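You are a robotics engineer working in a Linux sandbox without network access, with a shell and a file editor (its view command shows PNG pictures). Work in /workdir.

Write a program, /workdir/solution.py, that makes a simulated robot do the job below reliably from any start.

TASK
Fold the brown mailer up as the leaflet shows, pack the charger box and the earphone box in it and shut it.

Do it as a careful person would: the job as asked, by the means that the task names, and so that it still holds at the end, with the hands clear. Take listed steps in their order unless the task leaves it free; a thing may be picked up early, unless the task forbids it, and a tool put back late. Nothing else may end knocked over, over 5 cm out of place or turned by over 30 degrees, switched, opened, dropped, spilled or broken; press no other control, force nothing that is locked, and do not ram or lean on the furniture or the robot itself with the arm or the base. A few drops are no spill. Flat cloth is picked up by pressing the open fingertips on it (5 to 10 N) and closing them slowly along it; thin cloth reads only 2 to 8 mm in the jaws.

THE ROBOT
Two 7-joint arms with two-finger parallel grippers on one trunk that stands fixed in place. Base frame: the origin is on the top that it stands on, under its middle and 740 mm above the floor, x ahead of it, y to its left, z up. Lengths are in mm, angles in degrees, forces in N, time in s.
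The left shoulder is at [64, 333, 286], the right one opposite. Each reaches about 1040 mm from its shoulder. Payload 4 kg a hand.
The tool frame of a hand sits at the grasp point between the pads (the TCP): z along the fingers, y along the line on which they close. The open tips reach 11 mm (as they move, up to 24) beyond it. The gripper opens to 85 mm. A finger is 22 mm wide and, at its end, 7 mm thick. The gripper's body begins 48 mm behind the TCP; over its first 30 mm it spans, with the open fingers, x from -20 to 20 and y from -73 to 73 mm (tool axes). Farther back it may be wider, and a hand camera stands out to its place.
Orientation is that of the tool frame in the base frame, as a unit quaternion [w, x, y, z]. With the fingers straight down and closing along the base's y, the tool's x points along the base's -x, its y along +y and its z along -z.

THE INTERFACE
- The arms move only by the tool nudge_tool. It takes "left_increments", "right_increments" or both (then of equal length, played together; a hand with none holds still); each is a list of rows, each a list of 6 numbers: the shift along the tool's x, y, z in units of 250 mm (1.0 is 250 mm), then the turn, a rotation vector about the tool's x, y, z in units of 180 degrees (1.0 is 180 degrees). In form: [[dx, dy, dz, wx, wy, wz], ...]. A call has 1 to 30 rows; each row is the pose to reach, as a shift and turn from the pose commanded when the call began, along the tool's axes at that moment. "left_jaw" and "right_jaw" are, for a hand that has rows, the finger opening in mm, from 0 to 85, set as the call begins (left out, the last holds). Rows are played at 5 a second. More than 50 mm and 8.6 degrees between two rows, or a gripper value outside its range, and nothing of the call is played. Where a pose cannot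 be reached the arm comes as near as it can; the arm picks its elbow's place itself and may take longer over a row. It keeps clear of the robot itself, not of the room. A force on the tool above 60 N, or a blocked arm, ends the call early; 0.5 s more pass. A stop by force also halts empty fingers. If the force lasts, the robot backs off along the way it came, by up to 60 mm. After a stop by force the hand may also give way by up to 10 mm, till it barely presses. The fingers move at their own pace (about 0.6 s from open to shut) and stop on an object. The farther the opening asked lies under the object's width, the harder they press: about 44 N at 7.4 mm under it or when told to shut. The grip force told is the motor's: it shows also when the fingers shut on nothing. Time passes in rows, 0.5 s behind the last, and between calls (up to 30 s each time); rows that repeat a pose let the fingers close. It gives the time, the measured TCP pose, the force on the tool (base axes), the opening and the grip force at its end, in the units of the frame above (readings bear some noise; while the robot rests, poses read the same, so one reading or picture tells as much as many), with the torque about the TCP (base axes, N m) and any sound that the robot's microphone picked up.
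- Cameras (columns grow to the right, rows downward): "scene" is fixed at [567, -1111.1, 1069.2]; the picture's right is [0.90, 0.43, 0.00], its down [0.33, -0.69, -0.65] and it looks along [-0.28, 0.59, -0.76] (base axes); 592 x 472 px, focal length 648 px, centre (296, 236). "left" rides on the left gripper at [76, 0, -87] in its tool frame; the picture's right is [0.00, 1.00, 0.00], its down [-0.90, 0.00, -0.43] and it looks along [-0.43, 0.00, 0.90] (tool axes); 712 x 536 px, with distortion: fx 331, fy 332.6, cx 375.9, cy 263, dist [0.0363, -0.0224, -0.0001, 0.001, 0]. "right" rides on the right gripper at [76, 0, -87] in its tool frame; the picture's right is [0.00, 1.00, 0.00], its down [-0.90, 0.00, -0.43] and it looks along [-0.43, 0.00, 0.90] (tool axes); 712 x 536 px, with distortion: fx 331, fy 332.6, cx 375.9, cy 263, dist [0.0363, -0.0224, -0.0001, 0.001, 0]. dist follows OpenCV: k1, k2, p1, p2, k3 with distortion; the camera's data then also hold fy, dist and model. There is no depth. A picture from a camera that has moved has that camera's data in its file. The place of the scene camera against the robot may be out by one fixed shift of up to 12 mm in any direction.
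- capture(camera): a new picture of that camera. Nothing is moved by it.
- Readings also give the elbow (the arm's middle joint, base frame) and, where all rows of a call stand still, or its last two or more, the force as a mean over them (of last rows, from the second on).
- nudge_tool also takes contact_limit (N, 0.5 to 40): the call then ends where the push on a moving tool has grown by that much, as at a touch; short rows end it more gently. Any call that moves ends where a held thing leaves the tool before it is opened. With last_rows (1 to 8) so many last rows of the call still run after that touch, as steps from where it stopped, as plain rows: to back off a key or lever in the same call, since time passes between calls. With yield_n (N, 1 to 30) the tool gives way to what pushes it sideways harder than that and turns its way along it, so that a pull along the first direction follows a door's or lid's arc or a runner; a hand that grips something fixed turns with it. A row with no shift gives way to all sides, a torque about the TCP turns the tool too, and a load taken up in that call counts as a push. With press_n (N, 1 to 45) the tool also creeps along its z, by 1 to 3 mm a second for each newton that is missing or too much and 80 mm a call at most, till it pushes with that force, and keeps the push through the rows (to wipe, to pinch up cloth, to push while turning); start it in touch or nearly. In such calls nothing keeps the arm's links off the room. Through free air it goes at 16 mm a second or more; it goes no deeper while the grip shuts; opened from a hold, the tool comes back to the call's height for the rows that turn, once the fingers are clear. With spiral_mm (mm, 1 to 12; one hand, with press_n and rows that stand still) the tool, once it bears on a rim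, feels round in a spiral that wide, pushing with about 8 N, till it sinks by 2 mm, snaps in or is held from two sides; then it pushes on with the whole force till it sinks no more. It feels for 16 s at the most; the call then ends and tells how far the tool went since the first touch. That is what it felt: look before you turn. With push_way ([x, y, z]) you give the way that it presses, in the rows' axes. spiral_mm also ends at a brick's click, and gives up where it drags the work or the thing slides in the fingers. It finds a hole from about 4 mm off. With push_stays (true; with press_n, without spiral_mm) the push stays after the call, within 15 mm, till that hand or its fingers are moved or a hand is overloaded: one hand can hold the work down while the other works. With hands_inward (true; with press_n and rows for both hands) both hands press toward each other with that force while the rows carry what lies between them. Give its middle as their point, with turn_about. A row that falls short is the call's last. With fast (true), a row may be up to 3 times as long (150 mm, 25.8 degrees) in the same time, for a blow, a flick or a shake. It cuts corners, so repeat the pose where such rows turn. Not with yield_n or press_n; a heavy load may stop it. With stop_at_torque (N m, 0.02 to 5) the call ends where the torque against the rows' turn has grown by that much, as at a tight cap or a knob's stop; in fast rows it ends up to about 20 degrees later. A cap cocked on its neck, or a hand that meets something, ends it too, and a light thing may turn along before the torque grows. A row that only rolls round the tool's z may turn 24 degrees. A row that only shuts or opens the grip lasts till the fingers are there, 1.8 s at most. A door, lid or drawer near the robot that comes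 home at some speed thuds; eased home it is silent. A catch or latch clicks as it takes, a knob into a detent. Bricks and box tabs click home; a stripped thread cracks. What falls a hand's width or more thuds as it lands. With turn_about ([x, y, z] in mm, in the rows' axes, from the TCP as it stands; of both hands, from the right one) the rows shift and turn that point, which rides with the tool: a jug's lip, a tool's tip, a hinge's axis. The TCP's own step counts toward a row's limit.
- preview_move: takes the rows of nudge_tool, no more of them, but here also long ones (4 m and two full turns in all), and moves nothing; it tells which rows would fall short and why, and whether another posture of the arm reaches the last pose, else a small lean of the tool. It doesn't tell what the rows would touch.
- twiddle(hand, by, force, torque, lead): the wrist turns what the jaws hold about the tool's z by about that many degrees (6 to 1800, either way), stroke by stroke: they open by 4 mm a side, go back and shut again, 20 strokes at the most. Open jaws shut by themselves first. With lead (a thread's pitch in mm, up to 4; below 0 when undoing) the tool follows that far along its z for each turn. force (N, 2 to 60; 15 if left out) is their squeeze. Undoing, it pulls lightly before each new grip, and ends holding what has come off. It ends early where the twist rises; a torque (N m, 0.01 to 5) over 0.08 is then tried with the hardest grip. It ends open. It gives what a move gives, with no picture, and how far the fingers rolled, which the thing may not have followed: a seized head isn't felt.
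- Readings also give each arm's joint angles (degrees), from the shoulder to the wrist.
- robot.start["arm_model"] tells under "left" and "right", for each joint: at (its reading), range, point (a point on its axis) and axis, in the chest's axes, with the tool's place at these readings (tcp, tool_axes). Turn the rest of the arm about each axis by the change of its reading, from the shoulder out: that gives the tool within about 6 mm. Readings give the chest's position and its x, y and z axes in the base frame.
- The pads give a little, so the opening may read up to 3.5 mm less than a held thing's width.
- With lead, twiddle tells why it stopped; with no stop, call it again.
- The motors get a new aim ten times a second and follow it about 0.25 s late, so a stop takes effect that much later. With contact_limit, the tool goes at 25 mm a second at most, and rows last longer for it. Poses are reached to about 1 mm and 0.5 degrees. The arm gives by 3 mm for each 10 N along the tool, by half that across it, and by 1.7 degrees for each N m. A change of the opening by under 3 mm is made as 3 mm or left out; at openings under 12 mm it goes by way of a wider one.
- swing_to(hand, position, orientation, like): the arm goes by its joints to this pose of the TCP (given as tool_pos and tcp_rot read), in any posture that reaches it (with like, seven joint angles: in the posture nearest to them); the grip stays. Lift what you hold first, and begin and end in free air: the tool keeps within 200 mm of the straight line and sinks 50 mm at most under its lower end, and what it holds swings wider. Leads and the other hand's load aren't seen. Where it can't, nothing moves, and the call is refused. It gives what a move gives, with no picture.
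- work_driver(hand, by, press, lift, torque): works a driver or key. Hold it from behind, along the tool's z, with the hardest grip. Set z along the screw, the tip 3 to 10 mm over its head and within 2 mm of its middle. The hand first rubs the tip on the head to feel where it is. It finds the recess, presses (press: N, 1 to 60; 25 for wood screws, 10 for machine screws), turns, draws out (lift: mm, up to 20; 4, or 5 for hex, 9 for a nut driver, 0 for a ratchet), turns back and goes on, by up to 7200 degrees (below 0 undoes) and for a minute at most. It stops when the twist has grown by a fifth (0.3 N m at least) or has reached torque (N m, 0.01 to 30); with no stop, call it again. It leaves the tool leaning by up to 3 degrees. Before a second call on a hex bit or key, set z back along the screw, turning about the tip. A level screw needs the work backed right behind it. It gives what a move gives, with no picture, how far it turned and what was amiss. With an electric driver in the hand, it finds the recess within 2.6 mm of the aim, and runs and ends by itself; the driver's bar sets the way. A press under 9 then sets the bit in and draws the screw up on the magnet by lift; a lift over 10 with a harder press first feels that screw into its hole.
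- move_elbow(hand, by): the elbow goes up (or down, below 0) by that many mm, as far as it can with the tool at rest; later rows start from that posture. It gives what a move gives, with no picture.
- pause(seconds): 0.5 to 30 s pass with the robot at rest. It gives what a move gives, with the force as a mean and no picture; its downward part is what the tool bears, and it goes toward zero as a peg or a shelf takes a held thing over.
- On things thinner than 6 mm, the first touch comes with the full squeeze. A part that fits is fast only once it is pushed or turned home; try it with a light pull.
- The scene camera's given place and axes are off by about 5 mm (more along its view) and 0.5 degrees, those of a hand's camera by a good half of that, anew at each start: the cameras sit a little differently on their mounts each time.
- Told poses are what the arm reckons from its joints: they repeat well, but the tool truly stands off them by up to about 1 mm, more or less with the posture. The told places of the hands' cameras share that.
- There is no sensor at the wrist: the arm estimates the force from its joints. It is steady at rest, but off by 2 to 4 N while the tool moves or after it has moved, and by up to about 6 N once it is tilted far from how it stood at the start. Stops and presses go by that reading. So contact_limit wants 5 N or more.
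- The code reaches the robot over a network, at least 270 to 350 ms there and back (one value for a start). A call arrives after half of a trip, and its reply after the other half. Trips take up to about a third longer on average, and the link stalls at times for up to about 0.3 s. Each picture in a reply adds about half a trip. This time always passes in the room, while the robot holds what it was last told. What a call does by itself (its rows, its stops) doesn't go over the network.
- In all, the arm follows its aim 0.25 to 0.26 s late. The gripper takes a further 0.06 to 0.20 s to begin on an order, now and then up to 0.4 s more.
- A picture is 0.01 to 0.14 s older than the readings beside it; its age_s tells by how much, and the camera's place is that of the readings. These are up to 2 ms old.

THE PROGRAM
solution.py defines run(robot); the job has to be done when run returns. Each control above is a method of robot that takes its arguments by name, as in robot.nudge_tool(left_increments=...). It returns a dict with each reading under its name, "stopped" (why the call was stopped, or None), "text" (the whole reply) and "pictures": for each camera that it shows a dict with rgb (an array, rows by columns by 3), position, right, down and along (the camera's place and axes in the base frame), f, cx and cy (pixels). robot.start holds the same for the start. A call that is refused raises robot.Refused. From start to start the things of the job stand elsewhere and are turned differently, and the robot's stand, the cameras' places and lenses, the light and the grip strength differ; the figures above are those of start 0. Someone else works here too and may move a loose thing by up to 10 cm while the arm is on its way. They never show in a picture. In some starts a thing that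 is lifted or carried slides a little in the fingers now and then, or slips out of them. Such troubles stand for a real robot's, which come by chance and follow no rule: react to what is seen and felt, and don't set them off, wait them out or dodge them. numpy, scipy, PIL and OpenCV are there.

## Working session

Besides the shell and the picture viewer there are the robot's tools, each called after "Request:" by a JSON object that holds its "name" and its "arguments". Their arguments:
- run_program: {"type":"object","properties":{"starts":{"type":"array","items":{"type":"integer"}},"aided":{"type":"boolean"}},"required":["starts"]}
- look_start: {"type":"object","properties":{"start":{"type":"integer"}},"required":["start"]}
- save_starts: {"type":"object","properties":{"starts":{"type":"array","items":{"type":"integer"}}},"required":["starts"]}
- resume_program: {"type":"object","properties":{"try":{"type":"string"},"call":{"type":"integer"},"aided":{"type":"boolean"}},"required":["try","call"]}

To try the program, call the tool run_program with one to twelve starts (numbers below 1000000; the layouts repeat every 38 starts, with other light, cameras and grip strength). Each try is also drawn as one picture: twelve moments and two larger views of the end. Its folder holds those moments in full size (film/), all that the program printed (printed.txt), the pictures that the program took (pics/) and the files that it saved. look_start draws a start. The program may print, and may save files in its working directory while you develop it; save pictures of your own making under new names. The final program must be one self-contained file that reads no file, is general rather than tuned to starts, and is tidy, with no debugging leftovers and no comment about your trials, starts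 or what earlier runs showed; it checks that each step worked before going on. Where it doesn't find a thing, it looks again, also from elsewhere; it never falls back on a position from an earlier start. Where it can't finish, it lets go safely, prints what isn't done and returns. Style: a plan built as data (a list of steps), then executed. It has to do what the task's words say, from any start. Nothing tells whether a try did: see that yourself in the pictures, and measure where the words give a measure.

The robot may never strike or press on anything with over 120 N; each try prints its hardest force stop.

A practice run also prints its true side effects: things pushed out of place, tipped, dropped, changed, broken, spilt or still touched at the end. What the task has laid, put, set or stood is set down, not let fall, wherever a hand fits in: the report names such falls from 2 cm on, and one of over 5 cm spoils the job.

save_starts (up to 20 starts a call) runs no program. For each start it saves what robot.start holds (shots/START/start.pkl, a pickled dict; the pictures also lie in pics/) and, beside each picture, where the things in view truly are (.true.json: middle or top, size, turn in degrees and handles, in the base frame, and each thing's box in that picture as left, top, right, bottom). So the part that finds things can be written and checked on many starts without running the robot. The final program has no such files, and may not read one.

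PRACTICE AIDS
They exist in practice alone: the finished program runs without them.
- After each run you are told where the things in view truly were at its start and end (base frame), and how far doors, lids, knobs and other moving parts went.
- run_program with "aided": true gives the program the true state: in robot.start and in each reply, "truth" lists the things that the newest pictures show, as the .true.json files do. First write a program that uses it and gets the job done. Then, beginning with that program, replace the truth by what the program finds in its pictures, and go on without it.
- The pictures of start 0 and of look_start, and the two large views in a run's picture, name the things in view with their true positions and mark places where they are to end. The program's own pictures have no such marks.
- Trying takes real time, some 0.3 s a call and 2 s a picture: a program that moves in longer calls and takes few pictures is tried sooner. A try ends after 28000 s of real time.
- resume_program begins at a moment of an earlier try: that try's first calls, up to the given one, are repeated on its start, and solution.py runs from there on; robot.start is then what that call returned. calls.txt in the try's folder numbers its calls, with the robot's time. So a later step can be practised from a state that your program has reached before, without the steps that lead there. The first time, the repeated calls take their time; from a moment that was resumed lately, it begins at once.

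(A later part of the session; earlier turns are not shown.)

```bash
cd /workdir; cat src/p4_planner.py src/p6_job.py
```

```text
# ---------------------------------------------------------------- where and how to work

AMPLE = 30.0                # room beyond this counts for little
ENOUGH = 8.0                # with this much room a step is done where the mailer lies
MOVE_COST, GRIP_COST = 700.0, 400.0
GRID_AXES = np.arange(80, 681, 40.0), np.arange(-720, 721, 40.0), np.arange(-180, 180, 15.0)
GRID = np.stack(np.meshgrid(*GRID_AXES, indexing="ij"), -1).reshape(-1, 3)
GRID_SHAPE = tuple(len(axis) for axis in GRID_AXES)
FLOOR_CORNERS = PANELS["floor"].outline * [0.8, 0.8, 1]


def in_chunks(function, items, size):
    parts = [function(items[k:k + size]) for k in range(0, max(len(items), 1), size)]
    return np.concatenate(parts)


def lying_room(scene, places, points):
    """The room that card with these edge points has at each place."""
    raised = points[points[:, 2] > 8]

    def room(some):
        gaps = [scene.room_gap(to_base(some[:, None], points)).min(-1) - 12,
                scene.inset(to_base(some[:, None], FLOOR_CORNERS)).min(-1)]
        upright = to_base(some[:, None], raised)
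        return np.min(gaps + [rod_gap(upright, a, b).min(-1, initial=999) - r - 8
                              for a, b, r in STAND[:5]], 0)
    return in_chunks(room, places, 2000)


def swept_card(step):
    """Edge points of the card on its way through a step."""
    states = [{name: angle + share * (step.after[name] - angle)
               for name, angle in step.before.items()} for share in (0, 0.2, 0.6, 1)]
    return thinned(np.concatenate([card_points(folds) for folds in states]), 24)


def best_ways(scene, step, places, held=None):
    """For each place: room, working hand, way and hold.  A hold already taken is favoured."""
    def best(some):
        found = np.zeros((len(some), 4))
        found[:, 0] = -99
        for index, hand in enumerate(HANDS):
            work, work_room, twist = scene.reach(hand, placed(some[:, None, None], step.samples))
            work_room = np.where(np.ptp(twist, axis=-1) < 180, work_room.min(-1), -99)
            rows = np.flatnonzero(work_room.max(-1) > -10)
            holds = placed(some[rows, None], step.holds)
            hold, hold_room, _ = scene.reach(OTHER[hand], holds)
            hold_room = np.minimum(hold_room, scene.inset(holds[..., :3]) - 12)
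            rooms = np.broadcast_arrays(work_room[rows, :, None], hold_room[:, None], step.fits)
            merit = (np.minimum(np.min(rooms, 0), AMPLE)
                     + 0.02 * np.minimum(rooms, 70).sum(0) - step.awkward)
            if held is not None and held[0] == OTHER[hand]:
                merit = merit + 12 * ((norm(step.holds - held[1]) < 1) & (merit > ENOUGH))
            merit = merit.reshape(len(rows), step.fits.size)
            top = np.argsort(-merit, -1)[:, :8 if len(places) > 1 else 200]
            ways, takes = np.unravel_index(top, step.fits.shape)
            line = np.arange(len(rows))[:, None]
            apart = mutual_gap(work[rows[:, None], ways], hold[line, takes, None]).min(-1)
            merit = merit[line, top] - np.maximum(AMPLE - apart + ARMS_APART, 0) + np.maximum(
                AMPLE - step.fits[ways, takes], 0)
            pick = line[:, 0], merit.argmax(-1)
            better = merit[pick] > found[rows, 0]
            found[rows[better]] = stack(merit[pick], index, ways[pick], takes[pick])[better]
        return found

    found = np.zeros((len(places), 4))
    found[:, 0] = np.minimum(lying_room(scene, places, swept_card(step)), 99)
    rows = np.flatnonzero(found[:, 0] > -10)
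    lying = found[rows, 0]
    found[rows] = in_chunks(best, places[rows], 60)
    found[rows, 0] = np.minimum(found[rows, 0], 2 * lying + 6)
    return found


def cost_of(room):
    return np.where(room > 0, 0.6 * np.maximum(AMPLE - room, 0) ** 2, np.inf)


def within_reach(scene):
    spans = np.array([norm(GRID[:, :2] - SHOULDER[hand][:2]) for hand in HANDS])
    return (spans.max(0) < 900) & (spans.min(0) > 150) & (scene.inset(GRID * [1, 1, 0]) > 45)


def outlook(scene, steps):
    """For each step and each place of the grid, what it costs to do it there and go on."""
    rows = np.flatnonzero(within_reach(scene))
    costs, onward = {}, np.zeros(len(GRID))
    for step in reversed(steps):
        cost = np.full(len(GRID), np.inf)
        cost[rows] = cost_of(step.rooms(scene, GRID[rows]))
        costs[step.name] = cost + onward
        onward = np.minimum(costs[step.name], min(costs[step.name].min() + MOVE_COST, 1e5))
    return costs


def handles(folds):
    """The grips by which the mailer can be drawn over the table: (hand, pose) each."""
    names = ["front wall"] if folds["front wall"] > 40 else ["flap"] if folds["flap"] > 40 else []
    return [(hand, grip) for name in names for hand in HANDS
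            for grip in grips_on(name, (0,), (-26, 0, 26))]


def drag_room(scene, hand, grip, places, points):
    _, room, twist = scene.reach(hand, placed(places, grip))
    return np.minimum(room, lying_room(scene, places, points) + 5), twist


def between(start, end, step=20.0, turn=6.0):
    count = int(max(norm(end[:2] - start[:2]) / step, abs(end[2] - start[2]) / turn)) + 1
    return np.linspace(start, end, count + 1)


def plan_drag(scene, costs):
    """The legs, (hand, grip, places) each, that take the mailer to the best place in reach."""
    grips, points = handles(scene.folds), card_points(scene.folds)
    rows = np.flatnonzero(scene.inset(GRID * [1, 1, 0]) > 45)
    lying = lying_room(scene, GRID[rows], points)
    rows, lying = rows[lying > 0], lying[lying > 0]
    count, places = len(rows), GRID[rows]
    index = np.full(len(GRID), -1)
    index[rows] = np.arange(count)
    index = np.pad(index.reshape(GRID_SHAPE), ((1, 1), (1, 1), (0, 0)), constant_values=-1)
    pairs = np.concatenate([stack(index, np.roll(index, shift, (0, 1, 2))).reshape(-1, 2)
                            for shift in itertools.product((-1, 0, 1), repeat=3) if any(shift)])
    a, b = pairs[pairs.min(1) >= 0].astype(int).T
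    length = lambda p, q: np.hypot(norm(p[..., :2] - q[..., :2]), 1.5 * wrap(p[..., 2] - q[..., 2]))
    source, first = count * (len(grips) + 1), length(places, scene.mailer)
    edges = []
    for layer, (hand, grip) in enumerate(grips, 1):
        _, room, twist = scene.reach(hand, placed(places, grip))
        worry = 0.4 * (1 + (np.maximum(AMPLE - np.minimum(room, lying), 0) / 12) ** 2)
        good = (room[a] > 3) & (room[b] > 3) & (np.abs(twist[a] - twist[b]) < 60)
        nodes, free = layer * count + np.arange(count), np.flatnonzero(room > 3)
        edges += [stack(nodes[a], nodes[b], length(places[a], places[b]) * worry[b])[good],
                  stack(nodes, np.arange(count), 1.0)[free],
                  stack(np.arange(count), nodes, GRIP_COST + 150 * worry)[free]]
        _, here, twist_here = scene.reach(hand, placed(scene.mailer[None], grip))
        if here[0] > 0:
            near = free[(first[free] < 75) & (np.abs(twist[free] - twist_here) < 60)]
            edges.append(stack(source, nodes[near], first[near] + cost_of(here[0]) + 1))
    edges = np.concatenate(edges) if edges else np.zeros((0, 3))
    graph = coo_matrix((edges[:, 2], edges[:, :2].astype(int).T), (source + 1, source + 1))
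    distance, previous = dijkstra(graph.tocsr(), indices=source, return_predecessors=True)
    total = distance[:count] + costs[rows]
    if not np.isfinite(total).any():
        raise Halt("there is no place within reach at which to go on")
    chain = [int(total.argmin())]
    while previous[chain[0]] != source:
        chain.insert(0, previous[chain[0]])
    legs, start = [], scene.mailer
    for layer, nodes in itertools.groupby(chain, lambda node: node // count):
        if layer:
            way = np.array([start] + [places[node % count] for node in nodes])
            way[:, 2] = np.unwrap(way[:, 2], period=360)
            legs.append((*grips[layer - 1], straightened(scene, *grips[layer - 1], way, points)))
            start = way[-1]
    return legs


def straightened(scene, hand, grip, way, points):
    """The way with its corners cut wherever that leaves as much room."""
    rooms = drag_room(scene, hand, grip, way, points)[0]
    kept = [0]
    while kept[-1] < len(way) - 1:
        for end in range(len(way) - 1, kept[-1], -1):
            room, twist = drag_room(scene, hand, grip, between(way[kept[-1]], way[end]), points)
            if (room.min() > min(rooms[kept[-1]:end + 1].min() - 2, 20)
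                    and np.abs(np.diff(twist)).max() < 60):
                break
        kept.append(end)
    return np.concatenate([between(way[i], way[j])[1:] for i, j in zip(kept, kept[1:])])


def rest_poses(hand):
    """Poses high up, all round the arm's base."""
    way = np.arange(-120, 121, 20.0)
    return np.concatenate([
        pose(SHOULDER[hand][0] + out * cos(way), SHOULDER[hand][1] + out * sin(way), z, way + yaw)
        for out, z in ((300, 400), (380, 300)) for yaw in (-80, 0, 80)])


def path_room(scene, hand, path, other, load=0.0):
    """The room along a path through free air; other holds the balls of the other arm."""
    balls, room, twist = scene.reach(hand, path)
    smooth = np.abs(np.diff(twist, prepend=twist[0])) < 90
    gaps = [np.where(smooth, room, -99), path[:, Z] - load - 4,
            mutual_gap(balls, other) - ARMS_APART]
    low = balls[:, :IN_HAND]
    if scene.mailer is not None:
        gaps.append(card_gap(to_local(scene.mailer, low), scene.folds).min(-1) - 8)
        if load:
            under = to_local(scene.mailer, path[:, None, :3])
            gaps.append(card_gap(under, scene.folds)[:, 0] + RADII[0] - 58)
    gaps += [(scene.box_gap(low, name) - RADII[:IN_HAND]).min(-1) - 5 - load for name in scene.boxes]
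    return np.min(gaps, 0)


def plan_route(scene, hand, start, goal, other, load=0.0):
    """A dense path through free air, or None."""
    def raised(key, z):
        return shifted(key, z=max(z - key[Z], 0))

    def candidates():
        yield []
        for z in (110, 190, 270, 350):
            yield [raised(start, z), raised(goal, z)]
            yield [drawn_back(start, max(z - start[Z], 0)), drawn_back(goal, max(z - goal[Z], 0))]
        rests = rest_poses(hand)
        rests = rests[scene.reach(hand, rests)[1] > 10]
        rests = np.array([unwound(hand, key) for key in rests])
        for via in rests[np.argsort(norm((rests - start)[:, :4]) + norm((rests - goal)[:, :4]))][:24]:
            for z in (150, 280):
                yield [drawn_back(start, max(z - start[Z], 0)), via,
                       drawn_back(goal, max(z - goal[Z], 0))]
        chance = np.random.default_rng(0)
        for _ in range(250):
            offsets = chance.normal(size=(2, 7)) * [70, 70, 70, 25, 10, 10, 0]
            yield [drawn_back(start, 50), raised(start, 200) + offsets[0],
                   raised(goal, 200) + offsets[1], drawn_back(goal, 50)]

    goal, best = unwound(hand, goal), (-4.0, None)
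    for vias in candidates():
        keys = with_jaw(np.array([start, *vias, goal]), max(start[JAW], goal[JAW]))
        path = np.r_[keys[:1], dense(keys, 22, 8)]
        room = path_room(scene, hand, path, other, load)
        ramp = 2.0 * np.arange(len(path)) - 2
        spare = (room - np.minimum(10, np.minimum(room[0] + ramp, room[-1] + ramp[::-1]))).min()
        if spare > best[0]:
            best = spare, with_jaw(dense(keys), goal[JAW])
        if spare >= 0:
            break
    return best[1]


# ---------------------------------------------------------------- doing the job

class Hands:
    """Moves the hands about the scene and holds the mailer."""

    def __init__(self, robot):
        self.arms, self.scene = Arms(robot), Scene()
        self.held = None    # the hand that holds the mailer, and its pose in the mailer's frame

    def holds(self, hand):
        return self.held is not None and self.held[0] == hand

    def body(self, hand):
        return posture(hand, self.arms.told[hand])[0]

    def route(self, hand, goal, load=0.0):
        return plan_route(self.scene, hand, self.arms.told[hand], goal, self.body(OTHER[hand]), load)

    def follow(self, hand, route):
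        stopped = self.arms.play({hand: route})
        if not stopped and norm(self.body(hand)[ELBOW] - self.arms.reading[hand + "_elbow"]) > 70:
            self.arms.take(self.arms.robot.move_elbow(hand=hand, by=200))
        self.arms.settle(hand)
        if stopped or norm((self.arms.told[hand] - route[-1])[:3]) > 10:
            raise Halt(f"the {hand} hand didn't get through: {stopped or 'it fell short'}")

    def make_room(self, hand, poses, always=False):
        """Take this hand out of the way of those poses of the other hand."""
        other = posture(OTHER[hand], np.reshape(poses, (-1, 7)))[0]
        if not always and mutual_gap(other, self.body(hand)).min() > 45:
            return
        rests = np.array([unwound(hand, key) for key in rest_poses(hand)])
        rests[:, JAW] = self.arms.told[hand][JAW]
        balls, room, _ = self.scene.reach(hand, rests)
        apart = mutual_gap(balls[:, None], other).min(-1)
        merit = (3 * np.minimum(room, 30) + np.minimum(apart, 200 if always else 90)
                 - 0.1 * norm((rests - self.arms.told[hand])[:, :4]))
        for index in [k for k in np.argsort(-merit) if room[k] > 5][:5]:
            route = self.route(hand, rests[index])
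            if route is not None:
                return self.follow(hand, route)

    def travel(self, hand, goal, load=0.0):
        """Go through free air; the other hand makes room if it is free to."""
        other, free = OTHER[hand], not self.holds(OTHER[hand])
        if free:
            self.make_room(other, goal)
        route = self.route(hand, goal, load)
        if route is None and free:
            self.make_room(other, dense([self.arms.told[hand], unwound(hand, goal)], 60, 30), True)
            route = self.route(hand, goal, load)
        if route is None:
            raise Halt(f"there is no clear way for the {hand} hand")
        self.follow(hand, route)

    def at(self, poses):
        return placed(self.scene.mailer, poses)

    def way_in(self, hold):
        """The poses that lead down to a hold; a pinch comes over its panel's edge."""
        if not pinches(hold):
            return np.array([drawn_back(hold, 80), drawn_back(hold, 8)])
        name = "front wall" if hold[Y] < 0 else "flap"
        out, z = underside(self.scene.folds[name], 58)
        out *= np.sign(hold[Y])
        edge = shifted(drawn_back(hold, max(z - 8 - hold[Z], 1)), y=out)
        return np.array([drawn_back(edge, 42), edge, hold])

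    def take_hold(self, hand, hold):
        if self.holds(hand) and norm(self.held[1] - hold) < 1:
            return
        self.let_go()
        way = self.at(self.way_in(hold))
        self.make_room(OTHER[hand], way)
        self.travel(hand, way[0])
        self.held = hand, hold
        self.arms.move(hand, way[1:], 15)
        if pinches(hold):
            self.arms.move(hand, with_jaw(way[-1], 0))
            good = 0.5 < self.arms.gap(hand) < 8
        else:
            free, depth = self.arms.force(hand), 9.0
            for _ in range(3):
                self.arms.move(hand, pressing(hand, self.at(hold), depth), 3)
                borne = (self.arms.force(hand) - free)[2]
                if not 3 < borne < HOLD_FORCE - 5:
                    break
                depth = min(depth * HOLD_FORCE / borne, depth + 12)
            good = borne > HOLD_FORCE / 2
        if not good:
            raise Halt(f"the {hand} hand didn't get hold of the mailer")

    def let_go(self):
        if self.held is None:
            return
        (hand, hold), self.held = self.held, None
        here = self.arms.told[hand]
        if pinches(hold):
            self.arms.move(hand, with_jaw(here, hold[JAW]))
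        way = self.at(self.way_in(hold))
        for _ in range(2):
            if not self.arms.move(hand, way[::-1], 20):
                break

    def drag(self, hand, grip, places):
        self.take_hold(hand, grip)
        path = with_jaw(placed(places, grip), 0)
        self.make_room(OTHER[hand], path)
        stopped = self.arms.move(hand, path)
        self.scene.mailer = places[-1]
        if stopped:
            raise Halt(f"the mailer didn't come along: {stopped}")

    def lift_edge(self, hand, stroke):
        """Bear on a panel's edge, lift it and draw off.  Returns what went wrong, or None."""
        keys, toward = self.at(stroke.keys), self.scene.mailer[2] + stroke.toward
        way = stack(cos(toward), sin(toward), 0)
        stopped = self.arms.push(hand, keys, way, stroke.bears)
        beyond = (self.arms.told[hand] - keys[-1])[:3] @ way
        log('   edge beyond %.1f' % beyond, self.arms.told[hand][:3] - keys[-1][:3])
        self.arms.move(hand, shifted(self.arms.told[hand], *(-(30 + beyond) * way)), 10)
        self.arms.settle(hand)
        return stopped or ("the card's edge slipped off the fingers" if beyond > 18 else None)

    def work(self, hand, strokes):
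        self.travel(hand, self.at(strokes[0].keys[0]))
        for stroke in strokes:
            if not stroke.bears:
                trouble = self.arms.move(hand, self.at(stroke.keys), stroke.step)
            else:
                trouble = self.lift_edge(hand, stroke)
            if trouble:
                self.arms.move(hand, drawn_back(self.arms.told[hand], 40))
                raise Halt(trouble)
            if stroke.dwell:
                self.arms.wait(stroke.dwell)
```

```bash
cd /workdir; cat dev/mk.sh dev/log.py dev/a0.py dev/a1.py dev/lg.sh dev/fake.py; cat /tmp/t5.py
```

```text
#!/bin/bash
cd /workdir; cat src/p1_robot.py src/p2_world.py src/p3_steps.py src/p4_planner.py $(ls src/p5_*.py 2>/dev/null) src/p6_job.py dev/log.py "$@" > solution.py; python3 -m py_compile solution.py

# ---- dev logging
import time as _time
np.set_printoptions(precision=1, suppress=True, linewidth=220)
LOG=open('log.txt','w')
PEND=[]
def log(*a):
    if PEND: print(PEND.pop(),file=LOG)
    print(*a,file=LOG,flush=True)
_play=Arms.play
def _logged(self,paths,**k):
    r=_play(self,paths,**k)
    if PEND:
        for h in paths:
            if norm(self.lag(h))>1.4: PEND[0]+=' lag%s'%np.round(self.lag(h),1)
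        print(PEND.pop(),file=LOG,flush=True)
    return r
Arms.play=_logged
SH={'right inner wall':'Ri','right wall top':'Rt','right outer wall':'Ro','right front ear':'Rfe','right back ear':'Rbe','right lid wing':'Rw','left inner wall':'Li','left wall top':'Lt','left outer wall':'Lo','left front ear':'Lfe','left back ear':'Lbe','left lid wing':'Lw','front wall':'F','back wall':'B','lid':'Lid','tuck flap':'T'}
def tstr(r):
    out=[]
    for x in sorted(r.get('truth',[]) or [],key=lambda x:SH.get(x['name'][13:],'')):
        n=x['name']
        if n=='brown mailer': out.append('M%d,%d,%d y%d t%d'%(*x['centre'],x['yaw'],x['tilt']))
        elif n[13:] in SH and abs(x['now'])>=1: out.append('%s=%d'%(SH[n[13:]],x['now']))
    return ' '.join(out)
class Spy:
    def __init__(s,r): s.r=r; s.start=r.start; s.Refused=r.Refused; s.n=0; s.truth=r.start.get('truth')
    def __getattr__(s,name):
        f=getattr(s.r,name)
        def call(**k):
            r=f(**k); s.n+=1
            if r.get('truth'): s.truth=r['truth']
            if name in('nudge_tool','pause','move_elbow'):
                hs=[h for h in HANDS if h+'_increments' in k]
                fs=' '.join('%s[%d %d %d]'%(h[0],*r[h+'_contact_force']) for h in HANDS)
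                extra=[l for l in r['text'].split('\n') if 'reach' in l or 'short' in l]
                if PEND: print(PEND.pop(),file=LOG,flush=True)
                PEND.append(' '.join(map(str,('  #%d %.0fs'%(s.n,r['time_s']),name[:5],''.join(h[0].upper()+str(len(k[h+'_increments']))+' g%.1f'%r[h+'_finger_gap'] for h in hs),fs,tstr(r),r['stopped'] or '',r.get('sound') or '',*extra))))
            return r
        return call

W={6:((10,100,90.),(-250,150,90.)),24:((363,-259,-45.),(455,-26,-42.))}
def truth_look(J,robot,cams=('scene',)):
    for cam in cams: robot.capture(camera=cam)
    t={x['name']:x for x in robot.truth}
    if 'brown mailer' in t:
        m=t['brown mailer']; J.scene.mailer=np.array([*m['centre'][:2],m['yaw']],float)
    for n in BOXES:
        if n in t: J.scene.boxes[n]=np.array([*t[n]['centre'][:2],t[n]['yaw']],float)
def setup(robot):
    robot=Spy(robot); J=Hands(robot); sc=J.scene
    truth_look(J,robot,())
    a=J.arms
    a.play({h:a.path(h,[shifted(a.told[h],z=330-a.told[h][Z]),pose(380,170*SIGN[h],330,-90*SIGN[h],0,0,85)]) for h in HANDS})
    for h in HANDS: a.settle(h)
    k=6 if sc.mailer[1]>0 else 24
    sc.table,sc.leaflet=map(np.array,W[k])
    return robot,J,sc,a
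def state(J,hand,tag=''):
    m=J.arms.measured(hand); t=J.arms.told[hand]; pl=J.scene.mailer
    log('     ',tag,'tip',to_local(pl,m[:3]),'told',to_local(pl,t[:3]),'lean',turned(m[4:6],-pl[2]),'F',to_local(pl*[0,0,1],J.arms.force(hand)),'Fo',to_local(pl*[0,0,1],J.arms.force(OTHER[hand])))

def resume(robot,k):
    robot=Spy(robot); J=Hands(robot); sc=J.scene; a=J.arms
    sc.table,sc.leaflet=map(np.array,W[k])
    for h in HANDS:
        if 1<a.gap(h)<8: a.move(h,with_jaw(a.told[h],34))
        if a.told[h][Z]<60:
            for _ in range(2):
                if not a.move(h,drawn_back(a.told[h],110-a.told[h][Z]),20): break
        a.settle(h)
    truth_look(J,robot,('scene','left','right'))
    return robot,J,sc,a
def run(robot):
    robot,J,sc,a=setup(robot)
    f,fr=flap_step(),front_step()
    for s in(f,fr): s.prepare(FLAT)
    r=[s.rooms(sc,sc.mailer[None])[0] for s in(f,fr)]
    first=[front_step(),flap_step(),wing_step('left'),wing_step('right')] if r[1]>r[0] else [flap_step(),wing_step('left'),wing_step('right'),front_step()]
    steps=first+[back_step()]+[ear_step(s,e) for s in SIDES for e in('front','back')]+[side_step(s) for s in ('right','left')]
    f=FLAT
    for s in steps: s.prepare(f); f=s.after
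    costs=outlook(sc,steps)
    for s in steps:
      try:
        log('==',s.name)
        b=best_ways(sc,s,sc.mailer[None],J.held)[0]
        if b[0]<ENOUGH and s is not steps[0]:
            for leg in plan_drag(sc,costs[s.name]):
                log(' drag',leg[0],leg[1],leg[2][-1]); J.drag(*leg)
            J.let_go(); truth_look(J,robot)
            b=best_ways(sc,s,sc.mailer[None],J.held)[0]
        hand=HANDS[int(b[1])]; way=s.ways[int(b[2])]; hold=s.holds[int(b[3])]
        log(' room',b[0],hand,'hold',hold,'way',way[1].keys[0])
        J.take_hold(OTHER[hand],hold); truth_look(J,robot,('scene',OTHER[hand])); log(' work')
        J.work(hand,way); sc.folds=s.after; truth_look(J,robot,('scene',hand))
      except Halt as e:
        log('HALT',e); print('HALT',s.name,e); break
#!/bin/bash
# compact log view: only changed hinge values
python3 - "$@" <<'P'
import sys,re
for f in sys.argv[1:]:
    print('#####',f); last={}
    for l in open(f'/workdir/runs/{f}/log.txt'):
        l=l.rstrip()
        if l.startswith('  #'):
            cur=dict(re.findall(r' (\w+)=(-?\d+)',l)); m=re.search(r'M-?\d+,\S+ y\S+ t\S+',l)
            l2=re.sub(r' \w+=-?\d+','',l)
            if m:
                if last.get('M')==m.group(0): l2=l2.replace(m.group(0),'')
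                cur['M']=m.group(0)
            ch=[f'{k}={v}' for k,v in cur.items() if k!='M' and abs(int(v)-int(last.get(k,0)))>=2]
            for k,v in cur.items():
                if k=='M' or f'{k}={v}' in ch: last[k]=v
            l=re.sub(' +',' ',l2.replace('nudge','').replace('; the commanded pose is now the measured one','')+' '+' '.join(ch))
        print(l[:230])
P
import sys,time
for f in ('p1_robot','p2_world','p3_steps','p4_planner','p6_job'): exec(open(f'/workdir/src/{f}.py').read())
np.set_printoptions(precision=1,suppress=True,linewidth=200)
import pickle
class Fake:
    class Refused(Exception): pass
    def __init__(s,k):
        s.start=pickle.load(open(f'/workdir/shots/{k}/start.pkl','rb')); s.state={k:v for k,v in s.start.items() if k!='pictures'}; s.n=0; s.rows=0
        s.state['stopped']=None; s.state['text']=''
    def nudge_tool(s,**k):
        s.n+=1; st=s.state=dict(s.state)
        for h in HANDS:
            if h+'_increments' in k:
                rows=np.array(k[h+'_increments']); R=Rotation.from_quat(np.roll(st[h+'_tcp_rot'],-1)); s.rows+=len(rows)
                d=np.diff(np.r_[np.zeros((1,6)),rows],axis=0); assert norm(d[:,:3]).max()*250<50, d
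                rr=Rotation.from_rotvec(np.r_[np.zeros((1,3)),rows[:,3:]]*np.pi); assert np.degrees((rr[:-1].inv()*rr[1:]).magnitude()).max()<8.6
                st[h+'_tool_pos']=st[h+'_tool_pos']+R.apply(rows[-1,:3]*250)
                st[h+'_tcp_rot']=np.roll((R*rr[-1]).as_quat(),1)
                if h+'_jaw' in k: st[h+'_finger_gap']=max(k[h+'_jaw'],2)
                p=pose_of(st[h+'_tool_pos'],st[h+'_tcp_rot'],0); b,_,j7=posture(h,p)
                st[h+'_elbow']=b[ELBOW]; st[h+'_joint angles']=[0]*6+[SIGN[h]*j7]
                st[h+'_contact_force']=[0,0,HOLD_FORCE*(p[Z]<-3)]
        return st
    def pause(s,**k): return s.state
    def move_elbow(s,**k): return s.state
exec(open('/workdir/dev/fake.py').read())
steps=[front_step(),flap_step(),wing_step('left'),wing_step('right'),back_step()]+[ear_step(s,e) for s in SIDES for e in('front','back')]+[side_step(s) for s in ('right','left')]
f=FLAT
for s in steps:
    n=len(s.ways),len(s.holds); t=time.time(); s.prepare(f); f=s.after; print(s.name,n,s.fits.shape,(s.fits>10).sum(),pinches(s.holds).sum(),'%.1f'%s.fits.max(),'%.1fs'%(time.time()-t))
```

View /workdir/start0/pics/000_scene.png

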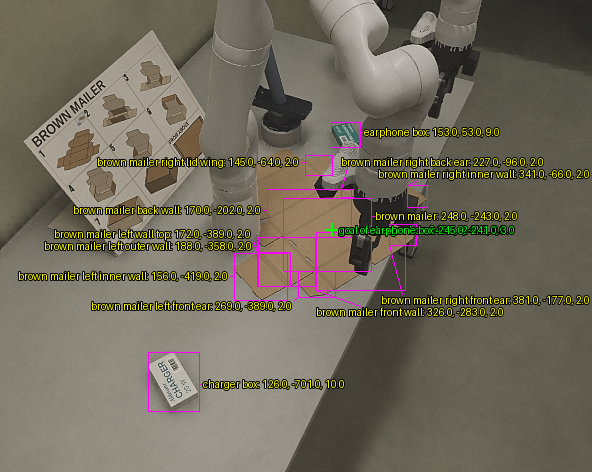

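```bash
cd /workdir; ls runs | tail -8; ls runs/020_start6; python3 /tmp/t5.py; cat dev/vis0.py dev/lay2.py
```

```text
016_start24
016_start6
017_start6
018_start24
018_start6
019_start6
020_start24
020_start6
calls.txt
film
film.png
log.txt
pics
printed.txt
solution.py
front wall (24, 180) (18, 27) 64 0 25.7 0.7s
flap (18, 180) (18, 65) 83 0 30.4 0.5s
left wing (12, 180) (10, 104) 264 0 61.1 0.3s
right wing (12, 180) (10, 64) 76 0 42.5 0.3s
back wall (3, 18) (3, 5) 6 0 16.7 0.0s
left front ear (48, 140) (22, 35) 225 15 73.7 0.4s
left back ear (48, 140) (6, 17) 37 10 52.6 0.4s
right front ear (48, 140) (22, 27) 133 15 63.7 0.4s
right back ear (48, 140) (6, 11) 22 10 50.2 0.4s
right side (6, 140) (6, 9) 9 9 34.0 0.2s
left side (6, 140) (4, 7) 9 7 34.0 0.2s
import numpy as np, cv2, json
def loadpic(path):
    d=json.load(open(path[:-4]+'.json')); d={k:(np.array(v) if isinstance(v,list) else v) for k,v in d.items()}
    d['rgb']=cv2.imread(path)[:,:,::-1].copy(); return d
def project(c,P):
    d=P-c['position']; z=d@c['along']; x=d@c['right']/z; y=d@c['down']/z
    if 'dist' in c:
        k1,k2,p1,p2,k3=c['dist']; r2=np.minimum(x*x+y*y,2.2); g=1+k1*r2+k2*r2*r2+k3*r2**3
        x,y=x*g+2*p1*x*y+p2*(r2+2*x*x), y*g+p1*(r2+2*y*y)+2*p2*x*y
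    return np.stack([c['cx']+c['f']*x,c['cy']+c.get('fy',c['f'])*y],-1),z
def ortho(c,org,ex,ey,xr,yr,res):
    X,Y=np.meshgrid(np.arange(*xr,res),np.arange(yr[1],yr[0],-res))
    P=org+X[...,None]*ex+Y[...,None]*ey
    uv,z=project(c,P); uv[z<1]=-10
    return cv2.remap(c['rgb'],uv[...,0].astype('f4'),uv[...,1].astype('f4'),cv2.INTER_CUBIC)
import sys; sys.path.insert(0,'dev')
from vis0 import *
import pickle,glob
def truth(s):
    o={}
    for f in glob.glob(f'shots/{s}/pics/*.true.json'):
        for t in json.load(open(f))['things']: o[t['name']]=t
    return o
H=[(0,-119),(123,-117),(145,-102),(145,-59),(161,-57),(232,-52),(232,52),(161,57),(145,59),(145,102),(123,117),(87,119),(117,136),(143,171),(143,203),(87,222),(84,285),(0,285)]
OUT=np.array(H+[(-a,b) for a,b in H[::-1]],float)
def R2(a): a=np.radians(a); return np.array([[np.cos(a),-np.sin(a)],[np.sin(a),np.cos(a)]])
if __name__=='__main__':
  T=[]
  for s in range(38):
    d=pickle.load(open(f'shots/{s}/start.pkl','rb'))
    res=5.5
    im=ortho(d['pictures']['scene'],np.zeros(3),np.array([0,-1.,0]),np.array([1.,0,0]),(-800,800),(-400,800),res)
    im=cv2.convertScaleAbs(im[:,:,::-1],alpha=1.3)
    px=lambda x,y:(int((800-y)/res),int((800-x)/res))
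    for x,y in((60,330),(60,-330),(0,0)): cv2.circle(im,px(x,y),8,(0,0,255),1)
    for x in (200,400): cv2.line(im,px(x,30),px(x,-30),(255,0,0))
    t=truth(s)
    for n,col in(('brown mailer',(0,255,255)),('charger box',(255,0,255)),('earphone box',(255,0,255)),('mailer leaflet',(0,255,0))):
        if n not in t: print(s,'no',n); continue
        o=t[n]; P=OUT if n=='brown mailer' else np.array([(-1,-1),(1,-1),(1,1),(-1,1)])*np.array(o['size'][:2])/2
        P=P@R2(o['yaw']).T+o['centre'][:2]
        cv2.polylines(im,[np.array([px(*p) for p in P])],True,col)
    cv2.putText(im,str(s),(3,15),0,.55,(0,255,255),2); T.append(im)
    print(s,*['%s %d,%d,%d'%(n[:4],*t[n]['centre'][:2],t[n]['yaw']) for n in('brown mailer','mailer leaflet','charger box','earphone box') if n in t])
  T+=[T[0]*0]*4
  cv2.imwrite('/tmp/a.png',np.vstack([np.hstack(T[i*6:i*6+6]) for i in range(7)]))
```

View /workdir/runs/020_start6/film.png

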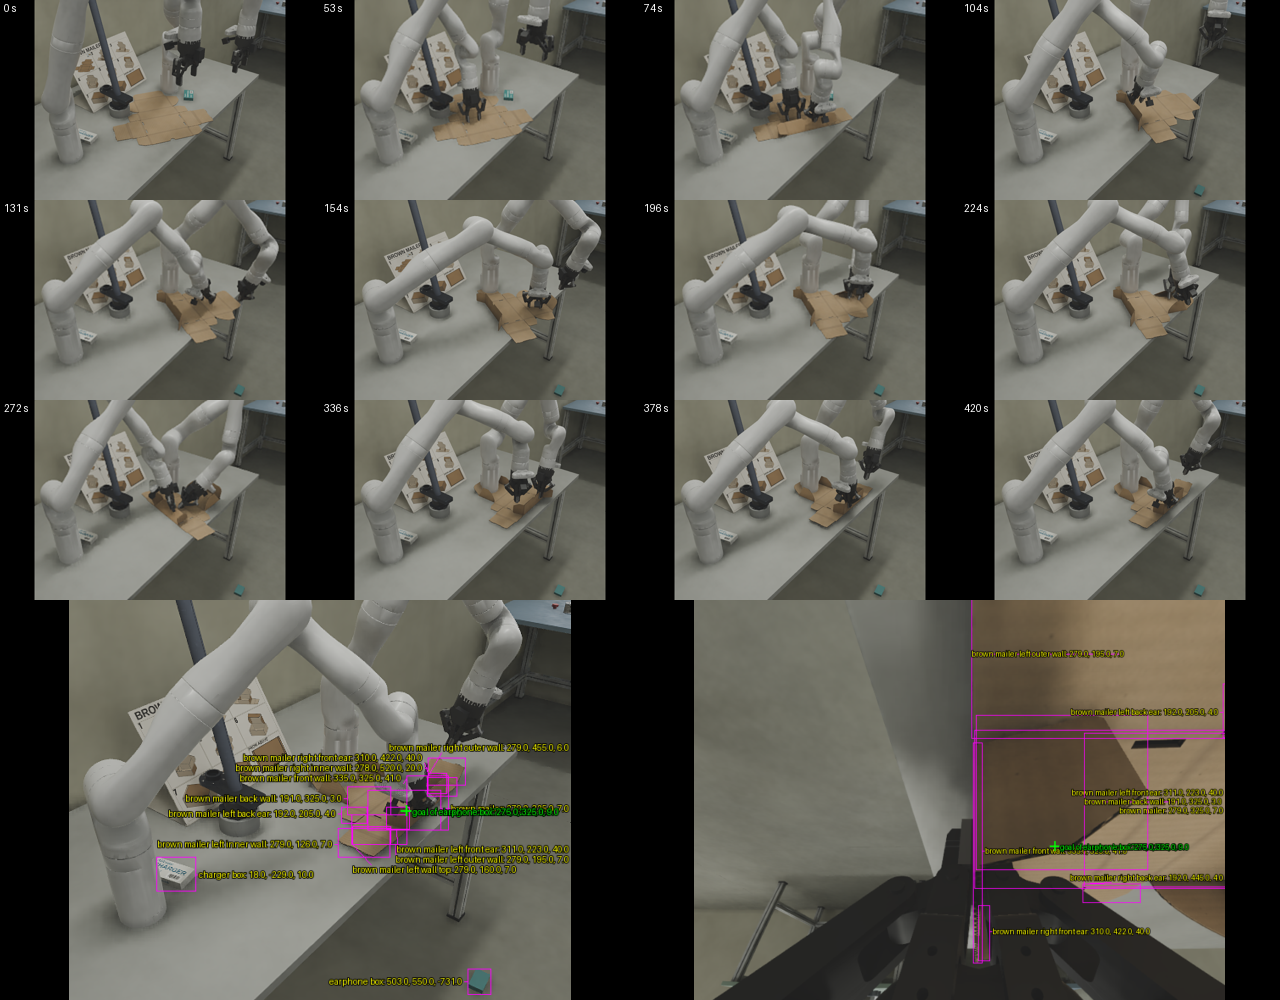

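```bash
cd /workdir; cat runs/020_start6/pics/$(ls runs/020_start6/pics | grep true.json | tail -1) | head -c 3000; ls runs/020_start6/pics | head; ls runs/012_start13/pics
```

```text
000_left.json
000_left.png
000_right.json
000_right.png
000_scene.json
000_scene.png
012_scene.json
012_scene.png
013_right.json
013_right.png
000_left.json
000_left.png
000_right.json
000_right.png
000_scene.json
000_scene.png
005_left.json
005_left.png
006_right.json
006_right.png
009_left.json
009_left.png
010_right.json
010_right.png
013_left.json
013_left.png
014_right.json
014_right.png
015_scene.json
015_scene.pngcat: runs/020_start6/pics/: Is a directory
```

```bash
cd /workdir; dev/mk.sh dev/a0.py dev/a1.py; echo ok
```

```text
ok
```

Request:
{"name": "run_program", "arguments": {"starts": [6,24], "aided": true}}

```text
start 6: the program ran to its end; ended at 528 s after 211 calls; force stops 0; side effects: ml box front is still touched; picture: runs/021_start6/film.png
truly, at the start (base frame, mm): brown mailer middle [224.0, 64.0, 2.0], turned 57.0 degrees; charger box middle [18.0, -229.0, 10.0], turned 14.0 degrees; brown mailer inside top [221.0, 67.0, 3.0], turned 57.0 degrees; earphone box middle [182.0, 334.0, 9.0], turned 122.0 degrees; brown mailer right inner wall middle [332.0, 231.0, 2.0], turned to 0.0 degrees (shut 90.0, open 0.0); brown mailer right wall top middle [314.0, 203.0, 2.0], turned to 0.0 degrees (shut 90.0, open 0.0); brown mailer right outer wall middle [295.0, 173.0, 2.0], turned to -0.0 degrees (shut 90.0, open 0.0); brown mailer front wall middle [297.0, 17.0, 2.0], turned to 0.0 degrees (shut 90.0, open 0.0); brown mailer right front ear middle [362.0, 118.0, 2.0], turned to -0.0 degrees (shut 90.0, open 0.0); brown mailer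 right back ear middle [216.0, 212.0, 2.0], turned to 0.0 degrees (shut 90.0, open 0.0); brown mailer left front ear middle [231.0, -83.0, 2.0], turned to -0.0 degrees (shut 90.0, open 0.0); brown mailer left outer wall middle [153.0, -45.0, 2.0], turned to -0.0 degrees (shut 90.0, open 0.0); brown mailer right lid wing middle [137.0, 252.0, 2.0], turned to 0.0 degrees (shut 90.0, open 0.0); brown mailer left wall top middle [134.0, -74.0, 2.0], turned to 0.0 degrees (shut 90.0, open 0.0); brown mailer back wall middle [150.0, 112.0, 2.0], turned to -0.0 degrees (shut 90.0, open 0.0); brown mailer left inner wall middle [115.0, -103.0, 2.0], turned to 0.0 degrees (shut 90.0, open 0.0)
truly, at the end (base frame, mm): brown mailer middle [312.0, 241.0, 2.0], turned -90.0 degrees; charger box middle [18.0, -229.0, 10.0], turned 14.0 degrees; brown mailer inside top [316.0, 241.0, 3.0], turned -90.0 degrees; earphone box middle [174.0, 339.0, 9.0], turned 114.0 degrees; brown mailer right front ear middle [280.0, 144.0, 32.0], turned to 86.1 degrees (shut 90.0, open 0.0); brown mailer front wall middle [255.0, 241.0, 33.0], turned to 89.9 degrees (shut 90.0, open 0.0); brown mailer right inner wall middle [311.0, 124.0, 72.0], turned to 51.6 degrees (shut 90.0, open 0.0); brown mailer right outer wall middle [311.0, 121.0, 24.0], turned to 46.1 degrees (shut 90.0, open 0.0); brown mailer right wall top middle [311.0, 99.0, 51.0], turned to 45.9 degrees (shut 90.0, open 0.0); brown mailer left front ear middle [280.0, 338.0, 32.0], turned to 84.9 degrees (shut 90.0, open 0.0); brown mailer left outer wall middle [312.0, 371.0, 2.0], turned to 0.0 degrees (shut 90.0, open 0.0); brown mailer left wall top middle [312.0, 406.0, 2.0], turned to 9.3 degrees (shut 90.0, open 0.0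); brown mailer back wall middle [400.0, 241.0, 1.0], turned to -0.7 degrees (shut 90.0, open 0.0); brown mailer left back ear middle [398.0, 361.0, 2.0], turned to 0.6 degrees (shut 90.0, open 0.0); brown mailer right back ear middle [398.0, 121.0, 1.0], turned to 0.3 degrees (shut 90.0, open 0.0); brown mailer left inner wall middle [312.0, 439.0, 9.0], turned to 2.5 degrees (shut 90.0, open 0.0)
truly, parts that move: brown mailer right inner wall turns from 90 (shut) to 0 (open) degrees: 0 at the start, 0 to 94.9 on the way, 51.6 at the end; brown mailer right wall top turns from 90 (shut) to 0 (open) degrees: 0 at the start, 0 to 89.9 on the way, 45.9 at the end; brown mailer right outer wall turns from 90 (shut) to 0 (open) degrees: -0 at the start, -0.1 to 89.2 on the way, 46.1 at the end; brown mailer front wall turns from 90 (shut) to 0 (open) degrees: 0 at the start, 0 to 146.9 on the way, 89.9 at the end; brown mailer right front ear turns from 90 (shut) to 0 (open) degrees: -0 at the start, -27.9 to 151.8 on the way, 86.1 at the end; brown mailer right back ear turns from 90 (shut) to 0 (open) degrees: 0 at the start, 0 to 0.3 on the way, 0.3 at the end; brown mailer left front ear turns from 90 (shut) to 0 (open) degrees: -0 at the start, -27.9 to 151.1 on the way, 84.9 at the end; brown mailer left outer wall turns from 90 (shut) to 0 (open) degrees: -0 at the start, -0.1 to 8.1 on the way, 0 at the end

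start 24: the program ran to its end; ended at 510 s after 215 calls; force stops 0; side effects: ml box front is still touched; picture: runs/021_start24/film.png
truly, at the start (base frame, mm): brown mailer middle [256.0, -310.0, 2.0], turned -117.0 degrees; charger box middle [102.0, 70.0, 10.0], turned -137.0 degrees; brown mailer inside top [260.0, -311.0, 3.0], turned -117.0 degrees; earphone box middle [551.0, -562.0, 9.0], turned 72.0 degrees; mailer leaflet middle [455.0, -26.0, 133.0], turned -42.0 degrees; brown mailer right lid wing middle [362.0, -487.0, 2.0], turned to 0.0 degrees (shut 90.0, open 0.0); brown mailer tuck flap middle [485.0, -426.0, 2.0], turned to -0.0 degrees (shut 90.0, open 0.0); brown mailer right back ear middle [279.0, -456.0, 2.0], turned to 0.0 degrees (shut 90.0, open 0.0); brown mailer lid middle [412.0, -389.0, 2.0], turned to -0.0 degrees (shut 90.0, open 0.0); brown mailer left inner wall middle [346.0, -132.0, 2.0], turned to 0.0 degrees (shut 90.0, open 0.0); brown mailer back wall middle [335.0, -350.0, 2.0], turned to -0.0 degrees (shut 90.0, open 0.0); brown mailer left wall top middle [331.0, -163.0, 2.0], turned to 0.0 degrees (shut 90.0, open 0.0); brown mailer right inner wall middle [166.0, -487.0, 2.0], turned to 0.0 degrees (shut 90.0, open 0.0); brown mailer right wall top middle [181.0, -457.0, 2.0], turned to 0.0 degrees (shut 90.0, open 0.0); brown mailer left back ear middle [388.0, -242.0, 2.0], turned to 0.0 degrees (shut 90.0, open 0.0); brown mailer right outer wall middle [197.0, -426.0, 2.0], turned to -0.0 degrees (shut 90.0, open 0.0)
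truly, at the end (base frame, mm): brown mailer middle [388.0, -282.0, 2.0], turned 130.0 degrees; charger box middle [102.0, 70.0, 10.0], turned -137.0 degrees; brown mailer inside top [385.0, -284.0, 3.0], turned 130.0 degrees; brown mailer front wall middle [431.0, -246.0, 33.0], turned to 90.1 degrees (shut 90.0, open 0.0); brown mailer right front ear middle [351.0, -188.0, 33.0], turned to 88.6 degrees (shut 90.0, open 0.0); brown mailer left inner wall middle [463.0, -372.0, 76.0], turned to 40.3 degrees (shut 90.0, open 0.0); brown mailer right inner wall middle [313.0, -192.0, 77.0], turned to 36.8 degrees (shut 90.0, open 0.0); brown mailer left front ear middle [473.0, -335.0, 32.0], turned to 88.9 degrees (shut 90.0, open 0.0); brown mailer right outer wall middle [311.0, -190.0, 26.0], turned to 47.7 degrees (shut 90.0, open 0.0); brown mailer left wall top middle [478.0, -390.0, 51.0], turned to 49.4 degrees (shut 90.0, open 0.0); brown mailer left outer wall middle [464.0, -374.0, 25.0], turned to 47.7 degrees (shut 90.0, open 0.0); brown mailer right wall top middle [298.0, -174.0, 53.0], turned to 51.8 degrees (shut 90.0, open 0.0); brown mailer back wall middle [320.0, -338.0, 2.0], turned to -0.0 degrees (shut 90.0, open 0.0); brown mailer left back ear middle [398.0, -429.0, 2.0], turned to 0.4 degrees (shut 90.0, open 0.0); brown mailer right back ear middle [244.0, -245.0, 3.0], turned to 0.7 degrees (shut 90.0, open 0.0); mailer leaflet middle [455.0, -26.0, 133.0], turned -42.0 degrees
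truly, parts that move: brown mailer right lid wing turns from 90 (shut) to 0 (open) degrees: 0 at the start, 0 to 172 on the way, 100.2 at the end; brown mailer tuck flap turns from 90 (shut) to 0 (open) degrees: -0 at the start, -0 to 114.8 on the way, 45.5 at the end; brown mailer right back ear turns from 90 (shut) to 0 (open) degrees: 0 at the start, 0 to 0.9 on the way, 0.7 at the end; brown mailer lid turns from 90 (shut) to 0 (open) degrees: -0 at the start, -0 to 4.9 on the way, 4.9 at the end; brown mailer left inner wall turns from 90 (shut) to 0 (open) degrees: 0 at the start, 0 to 75.4 on the way, 40.3 at the end; brown mailer back wall turns from 90 (shut) to 0 (open) degrees: -0 at the start, -1.9 to -0 on the way, -0 at the end; brown mailer left wall top turns from 90 (shut) to 0 (open) degrees: 0 at the start, 0 to 91.2 on the way, 49.4 at the end; brown mailer right inner wall turns from 90 (shut) to 0 (open) degrees: 0 at the start, 0 to 69.7 on the way, 36.8 at the end
```

```bash
cd /workdir; dev/lg.sh 021_start6 | awk '/== back wall/,/== left front ear/'; dev/lg.sh 021_start24 | awk '/== back wall/,/== left front ear/'
```

```text
== back wall
 room 13.52629742514894 right hold [  0.  -14.    0.9 -90.    0.  -14.   44. ] way [  1.  236.5  11.   90.  -20.   30.    0. ]
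 #96 267s R5 g43.1 l[0 3 -1] r[0 -1 -2] stopped in row 3 (right hand): the held thing left the tool 
 #97 269s R6 g43.1 l[0 3 -1] r[0 0 -1] 
 #98 274s L18 g44.4 l[0 1 0] r[0 0 -1] 
 #99 278s L16 g44.4 l[0 0 -3] r[0 0 -1] 
 #100 279s move_ l[0 0 -3] r[0 0 -1] left hand out of reach, approached as far as the arm can: row 1 
 #101 281s L5 g44.4 l[0 2 0] r[0 0 -1] 
 #102 284s L6 g45.5 l[-1 4 34] r[0 0 -1] lag[ -0.7 -0.3 -10.6] 
 work
 #105 289s R15 g0.0 l[-2 3 37] r[0 -1 0] 
 #106 290s R3 g0.0 l[-2 3 36] r[0 0 0] 
 #107 296s R25 g0.0 l[-2 3 36] r[0 -1 -1] Lid=2
 #108 298s R8 g0.0 l[-2 3 36] r[1 -1 -2] 
 #109 311s pause l[-1 3 36] r[2 -1 -2] 
 #110 317s R24 g0.0 l[-1 3 36] r[1 -1 -2] T=46
== left front ear
== back wall
 drag left [  0.  -56.5  32.  180.    0.    0.   34. ] [ 400. -280. -225.]
 #93 241s R5 g44.5 l[-1 -1 -2] r[0 1 -4] stopped in row 3 (right hand): the held thing left the tool 
 #94 243s R6 g44.5 l[-1 -1 -2] r[0 0 -2] 
 #95 246s R8 g44.5 l[-1 -1 -2] r[-1 0 -1] 
 #96 250s L14 g33.9 l[0 -1 -1] r[-1 0 -1] 
 #97 251s L5 g33.9 l[-1 0 0] r[-1 0 -1] 
 #98 253s L1 g2.8 l[0 0 0] r[-1 0 -1] F=89
 #99 258s L22 g2.8 l[0 -2 0] r[-1 0 -1] M400,-281,2 y135 t0 
 #100 260s L1 g33.9 l[0 -2 -1] r[-1 0 -1] F=87
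 #101 261s L5 g33.9 l[0 0 -1] r[-1 0 -1] 
 room 14.1916930040688 right hold [  0.  -14.    0.9 -90.    0.  -14.   44. ] way [  1.  236.5  11.   90.  -20.   30.    0. ]
 #103 266s L14 g44.0 l[-1 0 -1] r[-1 0 -1] 
 #104 268s L5 g44.0 l[0 0 -1] r[-1 0 -1] 
 #105 270s L6 g44.8 l[-1 1 14] r[-1 0 -1] lag[ -2.7 2.2 -10.8] 
 #106 272s L4 g45.1 l[-2 3 26] r[-1 0 -1] lag[ -4. 4.5 -20.7] 
 #107 273s L2 g45.9 l[-2 3 31] r[-1 0 -1] lag[ -4.5 5.6 -24.6] 
 work
 #110 278s R16 g0.0 l[-3 4 31] r[1 0 -2] lag[-0.6 1.4 1.2] 
 #111 280s move_ l[-3 4 31] r[0 0 -2] right hand out of reach, approached as far as the arm can: row 1 
 #112 281s R3 g0.0 l[-3 3 30] r[0 0 -1] M401,-281,2 y135 t0 
 #113 287s R25 g0.0 l[-3 3 30] r[0 0 -2] lag[-0.7 1.2 1.1] Lid=4 T=59
 #114 289s R8 g0.0 l[-3 3 30] r[0 -1 -2] lag[-1.3 1. 0.6] 
 #115 302s pause l[-3 3 30] r[0 -1 -2] 
 #116 308s R24 g0.0 l[-2 3 30] r[1 1 -2] Lw=95 T=43
== left front ear
```

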